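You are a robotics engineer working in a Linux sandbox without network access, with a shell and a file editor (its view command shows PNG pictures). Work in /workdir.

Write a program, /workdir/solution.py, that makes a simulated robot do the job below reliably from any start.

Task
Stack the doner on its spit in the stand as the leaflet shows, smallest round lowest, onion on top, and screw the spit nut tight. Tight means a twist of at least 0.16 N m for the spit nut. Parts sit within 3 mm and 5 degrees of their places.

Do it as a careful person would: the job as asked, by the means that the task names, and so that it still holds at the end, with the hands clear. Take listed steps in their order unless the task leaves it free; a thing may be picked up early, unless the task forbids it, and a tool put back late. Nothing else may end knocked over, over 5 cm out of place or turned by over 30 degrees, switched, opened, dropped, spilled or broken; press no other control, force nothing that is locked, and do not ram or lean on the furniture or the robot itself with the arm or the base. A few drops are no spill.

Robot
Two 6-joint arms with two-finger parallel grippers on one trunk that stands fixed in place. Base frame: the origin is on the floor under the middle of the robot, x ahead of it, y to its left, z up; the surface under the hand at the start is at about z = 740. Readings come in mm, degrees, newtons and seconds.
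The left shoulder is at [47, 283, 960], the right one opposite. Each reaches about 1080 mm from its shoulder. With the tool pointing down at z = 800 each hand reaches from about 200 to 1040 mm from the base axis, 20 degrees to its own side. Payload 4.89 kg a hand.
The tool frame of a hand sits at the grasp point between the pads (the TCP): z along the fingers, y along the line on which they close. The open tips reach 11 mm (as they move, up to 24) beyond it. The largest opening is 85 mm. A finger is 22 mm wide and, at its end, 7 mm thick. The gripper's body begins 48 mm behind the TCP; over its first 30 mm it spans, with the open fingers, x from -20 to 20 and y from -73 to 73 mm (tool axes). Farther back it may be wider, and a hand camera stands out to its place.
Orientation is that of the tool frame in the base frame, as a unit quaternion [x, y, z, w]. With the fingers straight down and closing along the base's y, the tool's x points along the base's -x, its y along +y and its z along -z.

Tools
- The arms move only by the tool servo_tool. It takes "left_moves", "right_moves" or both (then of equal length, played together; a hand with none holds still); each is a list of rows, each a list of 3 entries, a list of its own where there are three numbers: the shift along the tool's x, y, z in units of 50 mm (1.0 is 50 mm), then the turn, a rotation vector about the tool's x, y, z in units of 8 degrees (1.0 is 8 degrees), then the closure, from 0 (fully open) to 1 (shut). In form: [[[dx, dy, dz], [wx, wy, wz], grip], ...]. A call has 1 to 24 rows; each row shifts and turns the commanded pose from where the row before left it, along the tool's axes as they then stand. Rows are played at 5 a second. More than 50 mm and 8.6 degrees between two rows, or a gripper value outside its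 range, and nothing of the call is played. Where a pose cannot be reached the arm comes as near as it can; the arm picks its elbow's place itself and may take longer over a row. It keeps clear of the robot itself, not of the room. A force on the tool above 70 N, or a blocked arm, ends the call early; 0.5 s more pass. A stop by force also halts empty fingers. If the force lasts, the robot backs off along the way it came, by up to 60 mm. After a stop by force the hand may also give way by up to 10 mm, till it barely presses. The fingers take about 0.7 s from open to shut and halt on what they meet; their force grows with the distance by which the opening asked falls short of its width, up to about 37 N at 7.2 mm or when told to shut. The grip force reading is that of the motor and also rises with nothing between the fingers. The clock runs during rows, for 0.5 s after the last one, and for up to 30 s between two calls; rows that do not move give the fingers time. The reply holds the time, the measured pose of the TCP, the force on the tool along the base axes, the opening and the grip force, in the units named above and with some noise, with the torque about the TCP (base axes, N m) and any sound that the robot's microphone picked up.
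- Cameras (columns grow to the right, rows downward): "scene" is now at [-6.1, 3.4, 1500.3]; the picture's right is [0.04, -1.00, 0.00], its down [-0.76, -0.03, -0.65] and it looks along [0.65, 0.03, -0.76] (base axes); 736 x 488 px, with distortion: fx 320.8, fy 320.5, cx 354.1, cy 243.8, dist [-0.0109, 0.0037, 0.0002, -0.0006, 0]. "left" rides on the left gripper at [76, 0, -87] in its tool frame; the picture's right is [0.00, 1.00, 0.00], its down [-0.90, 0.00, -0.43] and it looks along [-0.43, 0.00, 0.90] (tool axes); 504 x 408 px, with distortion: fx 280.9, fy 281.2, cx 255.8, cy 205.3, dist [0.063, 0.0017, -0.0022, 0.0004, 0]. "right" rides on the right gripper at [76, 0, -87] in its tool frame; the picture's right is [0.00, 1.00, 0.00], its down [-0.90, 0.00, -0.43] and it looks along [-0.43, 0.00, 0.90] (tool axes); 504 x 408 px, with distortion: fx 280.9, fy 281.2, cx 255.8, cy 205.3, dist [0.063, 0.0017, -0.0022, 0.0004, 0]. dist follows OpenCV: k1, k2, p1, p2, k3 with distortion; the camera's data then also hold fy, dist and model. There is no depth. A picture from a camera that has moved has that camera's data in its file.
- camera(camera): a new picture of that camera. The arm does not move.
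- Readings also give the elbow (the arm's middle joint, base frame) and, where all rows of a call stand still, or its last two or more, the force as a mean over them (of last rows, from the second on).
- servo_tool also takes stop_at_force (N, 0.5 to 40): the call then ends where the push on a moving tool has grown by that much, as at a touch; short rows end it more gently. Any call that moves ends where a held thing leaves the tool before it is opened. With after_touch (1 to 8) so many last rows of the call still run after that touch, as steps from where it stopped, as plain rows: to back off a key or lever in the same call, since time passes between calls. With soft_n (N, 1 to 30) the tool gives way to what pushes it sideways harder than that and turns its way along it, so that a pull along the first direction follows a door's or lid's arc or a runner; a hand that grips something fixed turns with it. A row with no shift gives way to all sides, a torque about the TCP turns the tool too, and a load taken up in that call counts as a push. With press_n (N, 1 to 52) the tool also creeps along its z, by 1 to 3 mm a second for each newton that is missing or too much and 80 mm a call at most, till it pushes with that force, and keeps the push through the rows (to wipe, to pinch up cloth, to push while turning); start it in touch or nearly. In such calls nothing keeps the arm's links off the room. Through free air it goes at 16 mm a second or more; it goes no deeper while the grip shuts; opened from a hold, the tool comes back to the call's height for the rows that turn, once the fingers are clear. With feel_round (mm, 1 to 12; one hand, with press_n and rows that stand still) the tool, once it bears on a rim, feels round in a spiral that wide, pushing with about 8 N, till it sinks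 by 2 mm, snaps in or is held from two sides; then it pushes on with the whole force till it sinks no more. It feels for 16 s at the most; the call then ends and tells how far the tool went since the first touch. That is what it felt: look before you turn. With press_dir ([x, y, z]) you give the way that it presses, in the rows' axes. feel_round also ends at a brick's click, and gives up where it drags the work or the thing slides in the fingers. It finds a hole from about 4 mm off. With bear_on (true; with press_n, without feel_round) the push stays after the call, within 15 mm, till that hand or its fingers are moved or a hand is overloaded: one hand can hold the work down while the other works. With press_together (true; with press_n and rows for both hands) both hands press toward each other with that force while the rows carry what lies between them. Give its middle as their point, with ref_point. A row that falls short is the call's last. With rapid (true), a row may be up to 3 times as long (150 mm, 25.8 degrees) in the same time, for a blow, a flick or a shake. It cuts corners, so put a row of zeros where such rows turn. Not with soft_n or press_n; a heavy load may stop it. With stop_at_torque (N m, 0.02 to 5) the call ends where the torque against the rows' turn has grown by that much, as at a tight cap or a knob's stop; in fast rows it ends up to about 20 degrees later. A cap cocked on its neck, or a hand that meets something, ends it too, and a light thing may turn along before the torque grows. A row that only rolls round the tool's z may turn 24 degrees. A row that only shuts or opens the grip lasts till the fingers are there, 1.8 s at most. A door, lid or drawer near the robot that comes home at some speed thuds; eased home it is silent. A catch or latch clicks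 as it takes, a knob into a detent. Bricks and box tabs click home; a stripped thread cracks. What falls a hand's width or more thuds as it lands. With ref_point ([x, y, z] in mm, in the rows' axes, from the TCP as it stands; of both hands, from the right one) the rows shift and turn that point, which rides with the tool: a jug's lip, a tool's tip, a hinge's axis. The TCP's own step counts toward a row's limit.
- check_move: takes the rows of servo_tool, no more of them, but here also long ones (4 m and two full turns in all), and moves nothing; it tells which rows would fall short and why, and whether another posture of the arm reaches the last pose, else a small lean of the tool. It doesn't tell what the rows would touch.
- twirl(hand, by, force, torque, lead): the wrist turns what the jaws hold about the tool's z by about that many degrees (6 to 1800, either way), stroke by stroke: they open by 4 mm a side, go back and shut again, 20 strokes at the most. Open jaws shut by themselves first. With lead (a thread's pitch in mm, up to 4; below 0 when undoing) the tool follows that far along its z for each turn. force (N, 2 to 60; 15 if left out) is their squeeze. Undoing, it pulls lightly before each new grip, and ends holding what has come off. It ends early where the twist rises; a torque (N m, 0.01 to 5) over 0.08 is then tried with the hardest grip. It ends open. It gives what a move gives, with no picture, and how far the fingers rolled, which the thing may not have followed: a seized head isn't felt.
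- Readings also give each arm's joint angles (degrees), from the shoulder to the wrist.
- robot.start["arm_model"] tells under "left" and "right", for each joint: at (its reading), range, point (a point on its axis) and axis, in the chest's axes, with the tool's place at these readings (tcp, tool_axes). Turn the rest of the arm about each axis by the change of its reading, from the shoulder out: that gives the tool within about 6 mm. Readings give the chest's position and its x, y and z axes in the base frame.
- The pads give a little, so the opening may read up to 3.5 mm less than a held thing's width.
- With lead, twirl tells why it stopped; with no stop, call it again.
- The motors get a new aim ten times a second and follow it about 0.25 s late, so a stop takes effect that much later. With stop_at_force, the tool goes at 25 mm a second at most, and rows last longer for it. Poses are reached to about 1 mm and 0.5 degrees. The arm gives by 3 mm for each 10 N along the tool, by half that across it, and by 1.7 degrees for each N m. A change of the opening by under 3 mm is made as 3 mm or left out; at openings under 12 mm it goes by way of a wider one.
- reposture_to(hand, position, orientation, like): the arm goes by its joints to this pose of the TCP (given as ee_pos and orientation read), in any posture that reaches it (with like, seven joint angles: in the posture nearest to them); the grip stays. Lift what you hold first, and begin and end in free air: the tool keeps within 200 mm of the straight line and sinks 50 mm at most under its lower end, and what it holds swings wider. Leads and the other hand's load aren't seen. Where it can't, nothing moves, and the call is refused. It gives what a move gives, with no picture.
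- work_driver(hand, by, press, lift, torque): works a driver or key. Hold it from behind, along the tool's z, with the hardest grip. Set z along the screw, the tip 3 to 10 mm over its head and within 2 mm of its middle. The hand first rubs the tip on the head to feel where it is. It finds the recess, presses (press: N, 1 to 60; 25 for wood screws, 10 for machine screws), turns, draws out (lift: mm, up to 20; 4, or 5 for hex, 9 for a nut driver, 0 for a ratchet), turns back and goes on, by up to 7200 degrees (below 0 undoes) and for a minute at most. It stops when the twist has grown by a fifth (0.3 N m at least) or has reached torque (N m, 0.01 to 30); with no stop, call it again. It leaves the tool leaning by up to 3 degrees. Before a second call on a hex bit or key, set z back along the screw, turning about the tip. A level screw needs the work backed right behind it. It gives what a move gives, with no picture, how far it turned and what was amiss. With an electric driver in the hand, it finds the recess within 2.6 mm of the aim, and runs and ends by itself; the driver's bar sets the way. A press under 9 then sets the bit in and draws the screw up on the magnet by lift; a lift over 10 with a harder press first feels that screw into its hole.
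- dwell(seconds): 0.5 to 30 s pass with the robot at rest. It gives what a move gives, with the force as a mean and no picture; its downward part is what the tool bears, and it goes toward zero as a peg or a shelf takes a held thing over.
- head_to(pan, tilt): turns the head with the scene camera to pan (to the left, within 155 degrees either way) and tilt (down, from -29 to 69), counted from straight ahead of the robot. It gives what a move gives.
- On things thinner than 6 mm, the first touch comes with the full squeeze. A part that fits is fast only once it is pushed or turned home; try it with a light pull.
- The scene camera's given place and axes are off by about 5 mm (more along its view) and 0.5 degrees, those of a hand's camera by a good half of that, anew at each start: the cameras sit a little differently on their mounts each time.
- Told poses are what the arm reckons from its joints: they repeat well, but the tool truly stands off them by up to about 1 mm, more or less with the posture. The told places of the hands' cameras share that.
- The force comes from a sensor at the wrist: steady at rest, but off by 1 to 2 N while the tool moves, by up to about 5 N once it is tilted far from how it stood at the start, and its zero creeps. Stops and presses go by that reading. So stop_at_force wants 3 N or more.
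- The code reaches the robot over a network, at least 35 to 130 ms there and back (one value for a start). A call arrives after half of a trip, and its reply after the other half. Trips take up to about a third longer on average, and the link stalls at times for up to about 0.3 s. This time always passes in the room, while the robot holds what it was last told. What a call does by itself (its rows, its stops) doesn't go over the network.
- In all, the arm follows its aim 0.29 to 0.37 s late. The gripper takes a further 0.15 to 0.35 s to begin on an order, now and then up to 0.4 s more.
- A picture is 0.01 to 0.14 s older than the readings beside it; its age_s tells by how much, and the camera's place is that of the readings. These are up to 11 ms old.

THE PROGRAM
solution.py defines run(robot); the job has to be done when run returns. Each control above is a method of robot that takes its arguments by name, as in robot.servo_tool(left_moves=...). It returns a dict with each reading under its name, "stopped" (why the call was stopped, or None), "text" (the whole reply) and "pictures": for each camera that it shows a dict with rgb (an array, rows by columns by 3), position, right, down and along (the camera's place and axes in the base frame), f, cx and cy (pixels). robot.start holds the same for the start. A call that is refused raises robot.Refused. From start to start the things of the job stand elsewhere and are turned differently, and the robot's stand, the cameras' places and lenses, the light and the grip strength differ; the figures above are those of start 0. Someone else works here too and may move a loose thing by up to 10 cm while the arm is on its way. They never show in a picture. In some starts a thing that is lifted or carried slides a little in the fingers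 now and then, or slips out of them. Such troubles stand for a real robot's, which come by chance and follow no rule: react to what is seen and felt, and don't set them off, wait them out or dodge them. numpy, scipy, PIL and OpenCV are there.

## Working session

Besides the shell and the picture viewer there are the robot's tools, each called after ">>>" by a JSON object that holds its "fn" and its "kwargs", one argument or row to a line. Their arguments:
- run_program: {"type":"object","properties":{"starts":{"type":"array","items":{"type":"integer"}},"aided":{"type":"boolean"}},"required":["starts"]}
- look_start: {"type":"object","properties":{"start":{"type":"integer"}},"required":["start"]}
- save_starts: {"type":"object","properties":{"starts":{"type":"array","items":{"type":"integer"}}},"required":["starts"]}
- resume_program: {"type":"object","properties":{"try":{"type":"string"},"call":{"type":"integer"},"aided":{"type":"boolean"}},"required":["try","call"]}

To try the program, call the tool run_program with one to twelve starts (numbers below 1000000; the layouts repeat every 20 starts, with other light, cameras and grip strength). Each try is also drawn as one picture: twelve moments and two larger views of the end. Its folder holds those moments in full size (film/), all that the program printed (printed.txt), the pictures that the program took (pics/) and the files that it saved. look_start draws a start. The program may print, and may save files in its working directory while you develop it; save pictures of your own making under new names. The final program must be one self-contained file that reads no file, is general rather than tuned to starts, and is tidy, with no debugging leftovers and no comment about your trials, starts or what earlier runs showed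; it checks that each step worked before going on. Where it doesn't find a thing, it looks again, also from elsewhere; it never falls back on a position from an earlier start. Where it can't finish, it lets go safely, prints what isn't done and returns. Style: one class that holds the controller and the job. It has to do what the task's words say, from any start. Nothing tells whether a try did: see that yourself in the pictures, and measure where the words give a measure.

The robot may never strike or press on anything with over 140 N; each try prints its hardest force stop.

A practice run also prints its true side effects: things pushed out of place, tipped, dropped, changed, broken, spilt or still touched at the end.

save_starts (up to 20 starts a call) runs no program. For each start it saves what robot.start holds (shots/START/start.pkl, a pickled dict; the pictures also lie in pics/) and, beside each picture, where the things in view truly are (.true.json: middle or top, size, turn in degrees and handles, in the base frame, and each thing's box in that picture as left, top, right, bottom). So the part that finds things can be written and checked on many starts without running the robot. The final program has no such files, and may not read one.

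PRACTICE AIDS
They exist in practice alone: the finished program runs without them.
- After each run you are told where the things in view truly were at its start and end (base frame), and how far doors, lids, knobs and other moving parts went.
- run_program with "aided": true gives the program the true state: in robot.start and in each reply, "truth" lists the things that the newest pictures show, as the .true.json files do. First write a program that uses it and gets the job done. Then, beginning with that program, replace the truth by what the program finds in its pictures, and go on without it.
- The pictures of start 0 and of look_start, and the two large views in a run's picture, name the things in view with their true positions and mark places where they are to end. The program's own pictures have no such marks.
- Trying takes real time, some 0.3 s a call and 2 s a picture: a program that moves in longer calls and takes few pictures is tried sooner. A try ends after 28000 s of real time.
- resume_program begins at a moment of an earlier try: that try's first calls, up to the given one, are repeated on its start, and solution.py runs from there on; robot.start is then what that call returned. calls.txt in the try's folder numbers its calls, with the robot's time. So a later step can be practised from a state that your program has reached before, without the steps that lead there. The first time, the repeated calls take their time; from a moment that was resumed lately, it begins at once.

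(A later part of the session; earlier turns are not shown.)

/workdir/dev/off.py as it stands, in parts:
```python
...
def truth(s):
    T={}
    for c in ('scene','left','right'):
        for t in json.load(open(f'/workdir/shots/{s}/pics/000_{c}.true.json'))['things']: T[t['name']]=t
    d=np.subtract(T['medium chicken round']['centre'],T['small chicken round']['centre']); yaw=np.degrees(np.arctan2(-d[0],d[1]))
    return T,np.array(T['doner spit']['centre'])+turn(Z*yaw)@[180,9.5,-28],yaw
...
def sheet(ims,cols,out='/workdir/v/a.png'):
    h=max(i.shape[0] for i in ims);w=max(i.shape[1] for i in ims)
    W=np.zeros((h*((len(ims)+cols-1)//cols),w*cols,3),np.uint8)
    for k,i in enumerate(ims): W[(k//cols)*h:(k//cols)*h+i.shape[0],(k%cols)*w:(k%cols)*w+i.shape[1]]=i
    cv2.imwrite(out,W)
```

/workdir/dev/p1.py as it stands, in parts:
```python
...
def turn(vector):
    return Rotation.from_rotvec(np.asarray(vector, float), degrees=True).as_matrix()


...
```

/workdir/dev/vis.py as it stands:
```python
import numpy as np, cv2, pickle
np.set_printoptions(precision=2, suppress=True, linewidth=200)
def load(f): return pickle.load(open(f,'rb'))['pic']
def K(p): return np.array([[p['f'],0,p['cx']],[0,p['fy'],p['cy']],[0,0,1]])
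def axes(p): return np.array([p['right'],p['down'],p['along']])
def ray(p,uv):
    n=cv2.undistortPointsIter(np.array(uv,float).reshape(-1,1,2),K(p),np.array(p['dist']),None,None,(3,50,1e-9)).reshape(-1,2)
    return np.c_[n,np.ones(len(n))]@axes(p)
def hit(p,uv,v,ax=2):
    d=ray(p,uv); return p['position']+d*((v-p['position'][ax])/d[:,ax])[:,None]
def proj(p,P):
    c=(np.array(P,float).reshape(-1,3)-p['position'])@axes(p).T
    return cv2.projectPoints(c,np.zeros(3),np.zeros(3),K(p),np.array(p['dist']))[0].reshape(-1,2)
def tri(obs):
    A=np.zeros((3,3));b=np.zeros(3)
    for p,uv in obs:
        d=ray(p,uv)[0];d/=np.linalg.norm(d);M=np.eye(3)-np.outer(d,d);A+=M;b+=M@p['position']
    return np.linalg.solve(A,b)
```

View /workdir/start0/pics/000_scene.png

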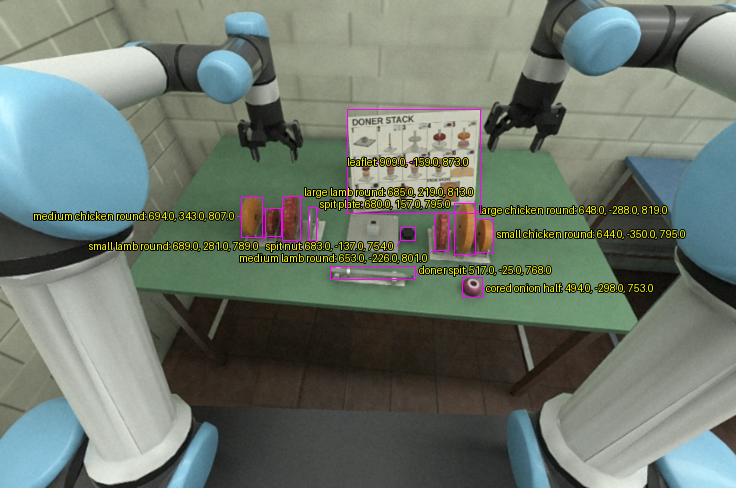

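```bash
cd /workdir; ls runs/004_start3 runs/005_start3 runs/006_start3 runs/007_start3 | head -150 | tr '\n' ' '; cat dev/m1.py; cat dev/m2.py; nproc; free -g
```

```text
runs/004_start3: calls.txt film film.png left_cal0.pkl left_cal1.pkl left_cal2.pkl left_cal3.pkl left_cal4.pkl left_cal5.pkl left_flip.pkl left_flip1.pkl left_flip2.pkl left_rack0.pkl left_rack1.pkl left_scene.pkl pics printed.txt right_cal0.pkl right_cal1.pkl right_cal2.pkl right_cal3.pkl right_cal4.pkl right_cal5.pkl right_flip.pkl right_flip1.pkl right_flip2.pkl right_rack0.pkl right_rack1.pkl right_scene.pkl scene.pkl solution.py  runs/005_start3: calls.txt film film.png pics printed.txt solution.py spit_done.pkl spit_grasp.pkl spit_in.pkl spit_lift.pkl spit_over.pkl spit_over2.pkl spit_pre.pkl spit_side.pkl spit_side2.pkl spit_side3.pkl spit_side4.pkl  runs/006_start3: calls.txt film film.png large_chicken_done.pkl large_chicken_grasp.pkl large_chicken_open.pkl large_chicken_over.pkl large_chicken_pre.pkl large_lamb_done.pkl large_lamb_grasp.pkl large_lamb_open.pkl large_lamb_over.pkl large_lamb_pre.pkl medium_chicken_done.pkl medium_chicken_grasp.pkl medium_chicken_open.pkl medium_chicken_over.pkl medium_chicken_pre.pkl medium_lamb_done.pkl medium_lamb_grasp.pkl medium_lamb_open.pkl medium_lamb_over.pkl medium_lamb_pre.pkl pics plate_done.pkl plate_grasp.pkl plate_open.pkl plate_over.pkl plate_pre.pkl printed.txt small_chicken_done.pkl small_chicken_grasp.pkl small_chicken_open.pkl small_chicken_over.pkl small_chicken_pre.pkl small_lamb_done.pkl small_lamb_grasp.pkl small_lamb_open.pkl small_lamb_over.pkl small_lamb_pre.pkl solution.py  runs/007_start3: calls.txt film film.png nut_grasp.pkl nut_over.pkl nut_pre.pkl nut_side.pkl nut_side2.pkl nut_side3.pkl nut_side4.pkl onion_done.pkl onion_grasp.pkl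 onion_over.pkl onion_pre.pkl onion_side.pkl onion_side2.pkl pics printed.txt solution.py from vis import *
R='../runs/003_start3/'
st,sp,sf,stp,nut,on,pl,rk,rd=[load(R+n+'.pkl') for n in 'stand spit spitfoot spittop nut onion plate rack round'.split()]
def u(x,y,ox=0,oy=0,rot=0):
    a=np.array([(x-ox+.5)/2-.5,(y-oy+.5)/2-.5])
    return np.array([503,407])-a if rot else a
print('screw',tri([(st,u(342,271)),(sp,u(1390,606,1008)),(stp,u(1600,1502,1008,816))]),tri([(st,u(749,270)),(sp,u(1692,607,1008)),(sf,u(527,1502,0,816))]))
print('corner',tri([(st,u(305,236)),(sp,u(1364,584,1008)),(stp,u(1570,1478,1008,816))]),tri([(st,u(789,236)),(sp,u(1720,586,1008)),(sf,u(557,1478,0,816))]))
print('plate corners',hit(st,[u(305,237),u(789,237),u(359,604),u(715,605)],746))
print('block top front',tri([(st,u(488,463)),(sp,u(1502,773,1008))]),tri([(st,u(606,463)),(sp,u(1585,773,1008))]))
print('block base',hit(st,[u(493,408),u(592,408)],746))
for z in (780,782,786): print('hole',z,hit(st,[u(521,491),u(572,491),u(521,532),u(571,532),u(488,463),u(606,463)],z))
print('spit top face',hit(sp,[u(1268,389,1008),u(1268,421,1008),u(1887,389,1008),u(1878,422,1008)],775))
print('foot',hit(sf,[u(x,y,0,816) for x,y in[(683,1263),(680,1302),(504,1263),(470,1263),(300,1263),(300,1302)]],775))
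print('collar',hit(sf,[u(x,y,0,816) for x,y in[(505,1275),(470,1275)]],784))
print('top',hit(stp,[u(x,y,1008,816) for x,y in[(1418,1274),(1428,1257),(1428,1290),(1516,1274)]],770),hit(stp,[u(1540,1263,1008,816)],775))
print('rest',hit(sp,[u(1273,331,1008),u(1825,333,1008)],744), tri([(sp,u(1805,355,1008)),(sf,u(587,1221,0,816))]),tri([(sp,u(1845,355,1008)),(sf,u(632,1221,0,816))]),tri([(sp,u(1321,353,1008)),(stp,u(1606,1222,1008,816))]))
print('onion top',hit(on,[u(x,y,1008,0,1) for x,y in[(1445,382),(1548,382),(1464,382),(1529,382)]],766))
print('nut top',hit(nut,[u(x,y,0,0,1) for x,y in[(432,240),(548,238),(465,206),(520,206),(465,282),(520,282)]],768))
print('plate hole',hit(pl,[u(x,y,0,816,1) for x,y in[(471,1215),(515,1215),(370,1200),(616,1200),(391,1258),(597,1258),(398,1303),(352,1338),(634,1338)]],189,1))
print('round hole',hit(rd,[u(x,y,1008,0,1) for x,y in[(1478,388),(1535,388),(1353,368),(1661,368)]],388,1),hit(rd,[u(x,y,1008,0,1) for x,y in[(1404,450),(1610,450),(1410,497)]],394,1))
print('rack base',hit(rk,[u(x,y,1008,816,1) for x,y in[(1175,1365),(1719,1359)]],744))
print('rack walls',hit(rk,[u(x,y,1008,816,1) for x,y in[(1339,1277),(1350,1277),(1408,1275),(1420,1275),(1345,1327),(1360,1297),(1640,1280),(1650,1280),(1666,1280),(1677,1280)]],647-42,0))
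from fit import *
import json
R='../runs/007_start3/'
ML=np.array([.8,-2.3,-2.2,-.09,.01,.3]);MR=np.array([-1.8,1.5,-3.5,.08,.23,-.28])
def V(f,m,R=R): return mkview(pickle.load(open(R+f+'.pkl','rb'))['pic'],m)
def draw(v,solids,p,Rm,c,s=7,h=40):
    u=np.rint(project(v,np.array(c,float))).astype(int); x0,y0=max(u[0]-h,0),max(u[1]-h,0)
    im=cv2.resize((255*(v.rgb[y0:y0+2*h,x0:x0+2*h,::-1]/255)**.6).astype(np.uint8),(400,400),interpolation=cv2.INTER_CUBIC); s=200/h
    for S in solids:
        P,uv,n=outline(v,S,np.array(p,float),Rm,2)
        for q in uv: cv2.circle(im,tuple(np.rint(((q-[x0,y0]+.5)*s-.5)).astype(int)),1,(0,255,255),-1)
    return im
ON=[lathe([(27,0),(27,7),(25.5,14),(21.5,21),(14.6,26)]),lathe([(14.6,26)]),lathe([(9.2,26)])]
a=np.radians(np.arange(6)*60)
def knob(z,k=1): return np.array([[k*(18*np.cos(t)+5.6*np.cos(u)),k*(18*np.sin(t)+5.6*np.sin(u)),z] for t in a for u in t+np.radians([-30,-10,10,30])])
NUT=[np.r_[knob(9),knob(25),knob(27.5,.92)],lathe([(14,0),(14,9)])]
I=np.eye(3)
ims=[draw(V('onion_side',ML),ON,[678,8,990],I,[678,8,1000]),draw(V('onion_pre',MR),ON,[525,-369,740],I,[525,-369,753],h=50),draw(V('nut_side4',ML),NUT,[678,7,972.3],rz(-120),[678,7,985]),draw(V('nut_pre',MR),NUT,[579,-134,740],rz(-151),[579,-134,753]),
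 draw(V('onion_over',MR),[lathe([(11,0)])],[677.5,8,896],I,[678,8,896],h=25),draw(V('plate',np.array([.8,-2.3,-2.2,-.09,.01,.3]),'../runs/003_start3/'),[lathe([(10,0)])],[647.4,189,795],rot([90,0,0]),[647,189,795],h=25)]
cv2.imwrite('../v/a.png',np.vstack([np.hstack(ims[:3]),np.hstack(ims[3:])]))
from vis import tri,load,hit
l0,l3,l2,l1=[load('../runs/003_start3/%s.pkl'%n) for n in('leaf0','leaf3','leaf2','leaf1')]
def u(x,y,ox=0,oy=0): return np.array([503,407])-np.array([(x-ox+.5)/2-.5,(y-oy+.5)/2-.5])
print('bottom',hit(l0,[u(192,652),u(813,608)],741),'top left',hit(l2,[u(1290,238,1008)],1005),'top right',hit(l1,[u(683,237)],1005))
2
               total        used        free      shared  buff/cache   available
Mem:               3           0           3           0           0           3
Swap:              0           0           0
```

```bash
cd /workdir; for r in 005 006 007 009; do echo "== $r"; sed -n '/^def run/,$p' runs/${r}_start3/solution.py; done; cat dev/clear.py | head -80
```

```text
== 005
def run(robot):
    b=B(robot)
    T,o,yaw=frame(robot.start['truth']); Z=rz(yaw); o=np.array([677.8,7.4,740])
    b.move('right',o+Z@[-130,-300,300],tool(yaw,50))
    flip(b,'right',o+Z@[-130,-400,300],tool(yaw,60,180))
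    h='left'
    be=30
    R=Z@rx(be)@rz(-90)@DOWN
    print(R)
    sp=T['doner spit']
    g=sp-R[:,2]*12
    b.move(h,g-R[:,2]*80+[0,0,150],R,g=1-40/85)
    fine(b,h,g-R[:,2]*60,R); b.shot(h,'spit_pre')
    fine(b,h,g,R); gripto(b,h,0); b.shot(h,'spit_grasp')
    b.move(h,g+[0,0,40],R,step=15); print(robot.dwell(seconds=.5)['left_contact_force']); b.shot(h,'spit_lift')
    b.move(h,g+[0,0,200],R,step=25)
    R2=Z@rx(-90)@Z.T@R
    foot=o+[0,0,50+25]
    p=foot+[0,0,117]-R2[:,2]*12
    b.move(h,p+[0,0,40],R2,step=25,turn=6); fine(b,h,p,R2); b.shot(h,'spit_over'); tr(b.robot.camera(camera='scene'),'spit')
    b.move('right',o+Z@[-130,-60,200],tool(yaw+15,75,180))
    b.move('right',o+Z@[-110,-20,90],tool(yaw+10,85,180)); b.shot('right','spit_side')
    fine(b,h,p-[0,0,20],R2); b.shot(h,'spit_over2'); b.shot('right','spit_side2')
    for k in range(7):
        r=b.move(h,p-[0,0,28+k*7],R2,stop_at_force=8)
        if r['stopped']: break
    b.shot(h,'spit_in'); b.shot('right','spit_side3')
    gripto(b,h,40); tr(b.robot.camera(camera='scene'),'spit')
    q=b.pose(h)[0]
    b.move(h,q-R2[:,2]*60); b.shot(h,'spit_done');b.shot('right','spit_side4')
    b.move('right',o+Z@[-130,-60,200],tool(yaw+15,75,180))
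    b.move('right',o+Z@[-130,-400,300],tool(yaw,60,180))
    b.move(h,o+Z@[-100,200,320]);b.move(h,o+Z@[-130,300,300],tool(yaw,50))
    flip(b,h,o+Z@[-130,300,300],tool(yaw,60,180))
== 006
def run(robot):
    b=B(robot); b.grip={'left':.5,'right':0}
    yaw=0;Z=rz(0); o=np.array([677.8,7.4,740])
    top=802
    for name,h,y,r,th,theta,d in(('plate','left',191,50,4,70,4),('small lamb','left',315,44,22,75,2),('small chicken','right',-317,50,22,75,2),('medium lamb','right',-193,56,22,65,6),('medium chicken','left',377,62,22,60,8),('large lamb','left',253,68,22,45,12),('large chicken','right',-255,74,22,45,12)):
        print('=====',name); n=name.replace(' ','_')
        sg=1 if h=='left' else -1
        c=np.array([647.8,y,745+r]); R=tool(yaw,theta,180); g=c-R[:,2]*(r-d)
        b.move(h,g-R[:,2]*70+[0,0,150],R,g=1-(th+9)/85)
        fine(b,h,g-R[:,2]*60,R); b.shot(h,n+'_pre')
        b.move(h,g-R[:,2]*28,R)
        b.move(h,g,R,stop_at_force=6); gripto(b,h,0); b.shot(h,n+'_grasp')
        b.move(h,g+[0,0,35],R,step=10); print(still(b,h,3)[h+'_contact_force'])
        b.move(h,[g[0]-20,g[1],1040],R,step=25)
        R2=tool(yaw-sg*35,90,180+sg*90)
        p=o+[0,0,275]-R2[:,2]*(r-d)
        b.move(h,p+[0,0,20],R2,step=25,turn=6); fine(b,h,p,R2); b.shot(h,n+'_over'); tr(b.robot.camera(camera='scene'),name)
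        p[2]=940; r_=b.move(h,p,R2,stop_at_force=6)
        if not r_['stopped']:
            p[2]=top+th/2+8; b.move(h,p,R2,stop_at_force=6)
        still(b,h,3); print(b.last[h+'_contact_force'],b.last[h+'_wrist_torque']); tr(b.robot.camera(camera='scene'),name)
        q=b.pose(h)[0]; b.move(h,q+[0,0,5],R2); gripto(b,h,th+10); b.shot(h,n+'_open')
        b.move(h,q+[0,0,5]-R2[:,2]*50,R2,step=8); print(b.last['text'][-200:] if 'ound' in b.last['text'] else '')
        b.shot(h,n+'_done'); tr(b.robot.camera(camera='scene'),name)
        top+=th
        q=b.pose(h)[0]; b.move(h,[q[0]-20,q[1],1040],R2)
        b.move(h,o+Z@[-150,sg*300,300],tool(yaw,60,180))
== 007
def run(robot):
    b=B(robot); b.grip={'left':.5,'right':0}
    yaw=0;Z=rz(0); o=np.array([677.8,7.4,740]); h='right'
    b.move('left',o+Z@[-180,300,300],tool(yaw,60,180))
    flip(b,h,o+Z@[-150,-300,300],tool(yaw,50),+1)
    R=tool(0,0); c=np.array([525,-369,740.])
    b.move(h,c+[0,0,200],R,g=1-72/85); b.move(h,c+[0,0,90],R); b.shot(h,'onion_pre')
    b.move(h,c+[0,0,50],R); b.move(h,c+[0,0,22],R,stop_at_force=6); gripto(b,h,50); b.shot(h,'onion_grasp')
    b.move(h,c+[0,0,60],R,step=15); print(still(b,h,3)[h+'_contact_force'])
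    b.move(h,c+[0,0,300],R,step=30)
    b.move(h,o+[0,0,300],R,step=30); fine(b,h,o+[0,0,272],R); b.shot(h,'onion_over'); tr(robot.camera(camera='scene'),'onion')
    b.move('left',o+Z@[-110,60,260],tool(-25,90,180)); b.shot('left','onion_side')
    b.move(h,o+[0,0,219],R,stop_at_force=5); b.shot('left','onion_side2'); gripto(b,h,72)
    b.move(h,o+[0,0,300],R); b.shot(h,'onion_done'); tr(robot.camera(camera='scene'),'onion')
    c=np.array([579,-134,740.]); R=tool(-151+120+0,0)
    b.move(h,c+[0,0,300],R,g=1-56/85); b.move(h,c+[0,0,100],R); b.shot(h,'nut_pre')
    b.move(h,c+[0,0,55],R); b.move(h,c+[0,0,29],R,stop_at_force=6); gripto(b,h,0); b.shot(h,'nut_grasp')
    b.move(h,c+[0,0,70],R,step=15); print(still(b,h,3)[h+'_contact_force'])
    b.move(h,c+[0,0,310],R,step=30); R=tool(0,0)
    b.move(h,o+[0,0,310],R,step=30); fine(b,h,o+[0,0,280],R); b.shot(h,'nut_over'); b.shot('left','nut_side'); tr(robot.camera(camera='scene'),'nut')
    b.move(h,o+[0,0,260],R,stop_at_force=4); b.shot('left','nut_side2'); tr(robot.camera(camera='scene'),'nut')
    b.last=robot.servo_tool(right_moves=[[[0,0,0],[0,0,0],1]]*5,press_n=5); say(b.last)
    b.last=robot.twirl(hand=h,by=360,force=15,torque=.25,lead=1.5); say(b.last); b.shot('left','nut_side3'); tr(robot.camera(camera='scene'),'nut')
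    b.last=robot.twirl(hand=h,by=720,force=15,torque=.25,lead=1.5); say(b.last); b.shot('left','nut_side4'); tr(robot.camera(camera='scene'),'nut')
== 009
def run(robot):
    b=B(robot); b.grip={'left':.5,'right':0}; t0=time.time()
    yaw=0;Z=rz(0); o=np.array([677.8,7.4,740]); h='right'
    flip(b,h,o+Z@[-150,-300,300],tool(yaw,0),+1)
    R=tool(0,0); c=np.array([525,-369,740.])
    b.move(h,c+[0,0,50],R,g=1-72/85); b.move(h,c+[0,0,22],R); gripto(b,h,48)
    b.move(h,c+[0,0,300],R,step=30)
    b.move(h,o+[0,0,272],R)
    b.move(h,o+[0,0,219],R,stop_at_force=5); gripto(b,h,72)
    b.move(h,o+[0,0,300],R)
    c=np.array([579,-134,740.]); R=tool(-151+120+0,0)
    b.move(h,c+[0,0,300],R,g=1-56/85); b.move(h,c+[0,0,55],R); b.move(h,c+[0,0,29],R); gripto(b,h,0)
    b.move(h,c+[0,0,310],R,step=30); R=tool(174,0)
    b.move(h,o+[0,0,310],tool(90,0)); b.move(h,o+[0,0,280],R)
    b.move(h,o+[0,0,260],R,stop_at_force=4); print('real',time.time()-t0)
    def spin(deg,per,g,dz=0,**k):
        n=int(np.ceil(abs(deg)/per)); r=b.servo(h,[[[0,0,dz/n/50],[0,0,deg/n/8],g]]*n,**k)
        print('spin',deg,'t',r['time_s'],r[h+'_ee_pos'],r[h+'_contact_force'],r[h+'_wrist_torque'],r[h+'_width'],r[h+'_joint angles'][6]); return r
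    done=False
    for k in range(11):
        if k<8: r=spin(300,24,1,1.25,stop_at_torque=.1)
        else:
            r=spin(150,7,1,.62,stop_at_torque=.06)
            if not r['stopped']: r=spin(150,7,1,.62,stop_at_torque=.06)
        if r['stopped']: done=True; break
        gripto(b,h,60); spin(-300,24,b.grip[h]); gripto(b,h,0)
        if k in(3,7): tr(robot.camera(camera='scene'),'nut'); print('real',time.time()-t0)
    for k in range(16):
        r=spin(4,4,1); r=still(b,h,2); print(r[h+'_wrist_torque'])
        if abs(r[h+'_wrist_torque'][2])>.3: break
    tr(robot.camera(camera='scene'),'nut')
    gripto(b,h,60); spin(-60,24,b.grip[h])
    b.last=robot.twirl(hand=h,by=90,force=15,torque=.25,lead=1.5); say(b.last); print(b.last['stopped'],[k for k in b.last]); tr(robot.camera(camera='scene'),'nut')
    b.move(h,o+[0,0,350]); print('real',time.time()-t0)
import numpy as np
from scipy.spatial import ConvexHull
def outline(w):
    # half-width vs. tool z (2F-85 linkage), TCP at z=0
    y=50.2-(85.4-w)/2; a=np.arcsin((y-13.2)/57.5); z=60.9+57.5*np.cos(a)
    d=np.radians(40.06)-a
    cj=np.array([30.6+31.5*np.cos(d)+3.76*np.sin(d),54.9+31.5*np.sin(d)-3.76*np.cos(d)])
    fo=np.array([y+18,z-6.5]); tip=np.array([w/2+7.5,z+44.5]); mid=np.array([w/2+14,z+14])
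    P=[tip,mid,fo+[5,3],fo+[6,0],cj+[7,2],cj+[6,-5],[37.5,40],[37.5,-40]]
    P=np.array(P);P[:,1]-=138.4
    return P
def clearance(r,theta,phi,depth,w,neigh,th=22):
    # round radius r, centre z=745+r. tool approach theta from vertical; TCP at angle phi, depth inside rim
    c=np.array([0,745+r]); t=c+(r-depth)*np.array([-np.sin(np.radians(phi)),np.cos(np.radians(phi))])
    z=np.array([np.sin(np.radians(theta)),-np.cos(np.radians(theta))]);x=np.array([z[1],-z[0]])
    P=outline(w); S=np.arange(P[0,1],-170,-1.); Y=np.interp(-S,-P[:,1],P[:,0])
    best=1e9
    for rn in neigh:
        for xo in(-14,0,14):
            q=t+S[:,None]*z+xo*x; dr=np.linalg.norm(q-[0,745+rn],axis=1)-rn; dy=51-Y
            d=np.where((dr>0)&(dy>0),np.hypot(dr,dy),np.maximum(dr,dy)); best=min(best,d.min())
    low=min((t+P[0,1]*z+s*11*x)[1] for s in(-1,1))
    return best,low
if __name__=='__main__':
    np.set_printoptions(precision=1,suppress=True)
    print(outline(32),outline(14))
    for name,r,w,ng in(('slamb',44,32,(68,62)),('plate',50,18,(68,)),('schick',50,32,(74,)),('mlamb',56,32,(74,))):
        for depth in(0,4,8):
            print(name,depth,[ (th,ph,'%.1f %.0f'%clearance(r,th,ph,depth,w,ng)) for th,ph in((0,0),(30,30),(45,45),(55,55),(60,60),(70,70),(45,60),(55,70))])
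```

```bash
cd /workdir; python3 - <<'E'
import sys; sys.path.insert(0,'dev')
from off import *
for s in range(20):
    T,o,yaw=truth(s); R=turn(Z*yaw)
    f=lambda n:((np.array(T[n]['centre'])-o)@R)[:2].round() if n in T else None
    L=T.get('leaflet')
    print(s,o[:2].round(),round(yaw,1),'nut',f('spit nut'),'onion',f('cored onion half'),'leaf',f('leaflet'),{k:v for k,v in L.items() if k in('size','turn','turn_deg')})
print(T['leaflet']); print(T['doner spit'])
E
```

```text
0 [697. -28.] -4.1 nut [  -6. -109.] onion [-183. -283.] leaf [ 221. -115.] {'size': [420.0, 193.0, 265.0]}Traceback (most recent call last):
  File "<stdin>", line 7, in <module>
AttributeError: 'NoneType' object has no attribute 'items'
```

```bash
cd /workdir; python3 - <<'E'
import sys; sys.path.insert(0,'dev')
from off import *
for s in range(20):
    T,o,yaw=truth(s); R=turn(Z*yaw)
    f=lambda n:((np.array(T[n]['centre'])-o)@R)[:2].round() if n in T else None
    L=T.get('leaflet') or {}
    print(s,o[:2].round(),round(yaw,1),'nut',f('spit nut'),'onion',f('cored onion half'),'leaf',f('leaflet'),L.get('turn_deg',L.get('turn')))
print(T.get('leaflet')); print(T['doner spit'])
E
```

```text
0 [697. -28.] -4.1 nut [  -6. -109.] onion [-183. -283.] leaf [ 221. -115.] None
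1 [756.  22.] 6.7 nut [-162. -276.] onion [-104. -397.] leaf None None
2 [700. -72.] 6.0 nut [-162. -231.] onion [ -50. -396.] leaf None None
3 [678.   8.] 0.2 nut [ -99. -142.] onion [-154. -377.] leaf [245. -10.] None
4 [690. -37.] -6.2 nut [-170. -243.] onion [ -63. -136.] leaf [ 297. -121.] None
5 [767.   4.] 0.3 nut [ 126. -347.] onion [ -81. -405.] leaf None None
6 [691. -79.] -6.5 nut [-143. -327.] onion [  85. -128.] leaf None None
7 [762.  74.] 2.9 nut [ -18. -394.] onion [-224. -179.] leaf None None
8 [638. -11.] 0.7 nut [-188. -172.] onion [142. -27.] leaf [328. -59.] None
9 [754.  87.] 4.6 nut [-136. -358.] onion [ -86. -119.] leaf [272.  39.] None
10 [ 675. -184.] -3.2 nut [ 129. -336.] onion [-190. -421.] leaf [176. 137.] None
11 [635.  67.] 1.9 nut [  -8. -381.] onion [ -35. -108.] leaf None None
12 [673.  66.] 1.8 nut [-217. -185.] onion [-108. -397.] leaf None None
13 [642.  12.] 6.9 nut [ -60. -398.] onion [-200. -207.] leaf None None
14 [ 764. -210.] -4.5 nut [111. -64.] onion [ -23. -129.] leaf None None
15 [773. -51.] -5.2 nut [ -32. -143.] onion [-185. -380.] leaf None None
16 [643. -61.] -2.4 nut [ -26. -112.] onion [-202. -246.] leaf [312. -70.] None
17 [819. -42.] 5.0 nut [-224. -309.] onion [ -98. -107.] leaf None None
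18 [695.  38.] 3.0 nut [ -44. -118.] onion [-142. -435.] leaf None None
19 [658.  32.] -1.5 nut [-98. -18.] onion [-181. -200.] leaf None None
None
{'name': 'doner spit', 'centre': [478.0, 27.0, 768.0], 'size': [36.0, 36.0, 234.0], 'yaw': 89.0, 'tilt': 90, 'foot_top_z': [750.0, 786.0], 'box': [286, 59, 473, 95]}
```

```bash
cd /workdir; python3 - <<'E'
import sys; sys.path.insert(0,'dev')
from off import *
ims=[]
for s in (1,5,6,7,10,11,14,17,19):
    im=cv2.imread(f'shots/{s}/pics/000_scene.png')[30:330,130:630].copy(); cv2.putText(im,str(s),(5,20),0,.7,(0,0,255),2); ims.append(im)
sheet(ims,3)
E
```

```text
(no output)
```

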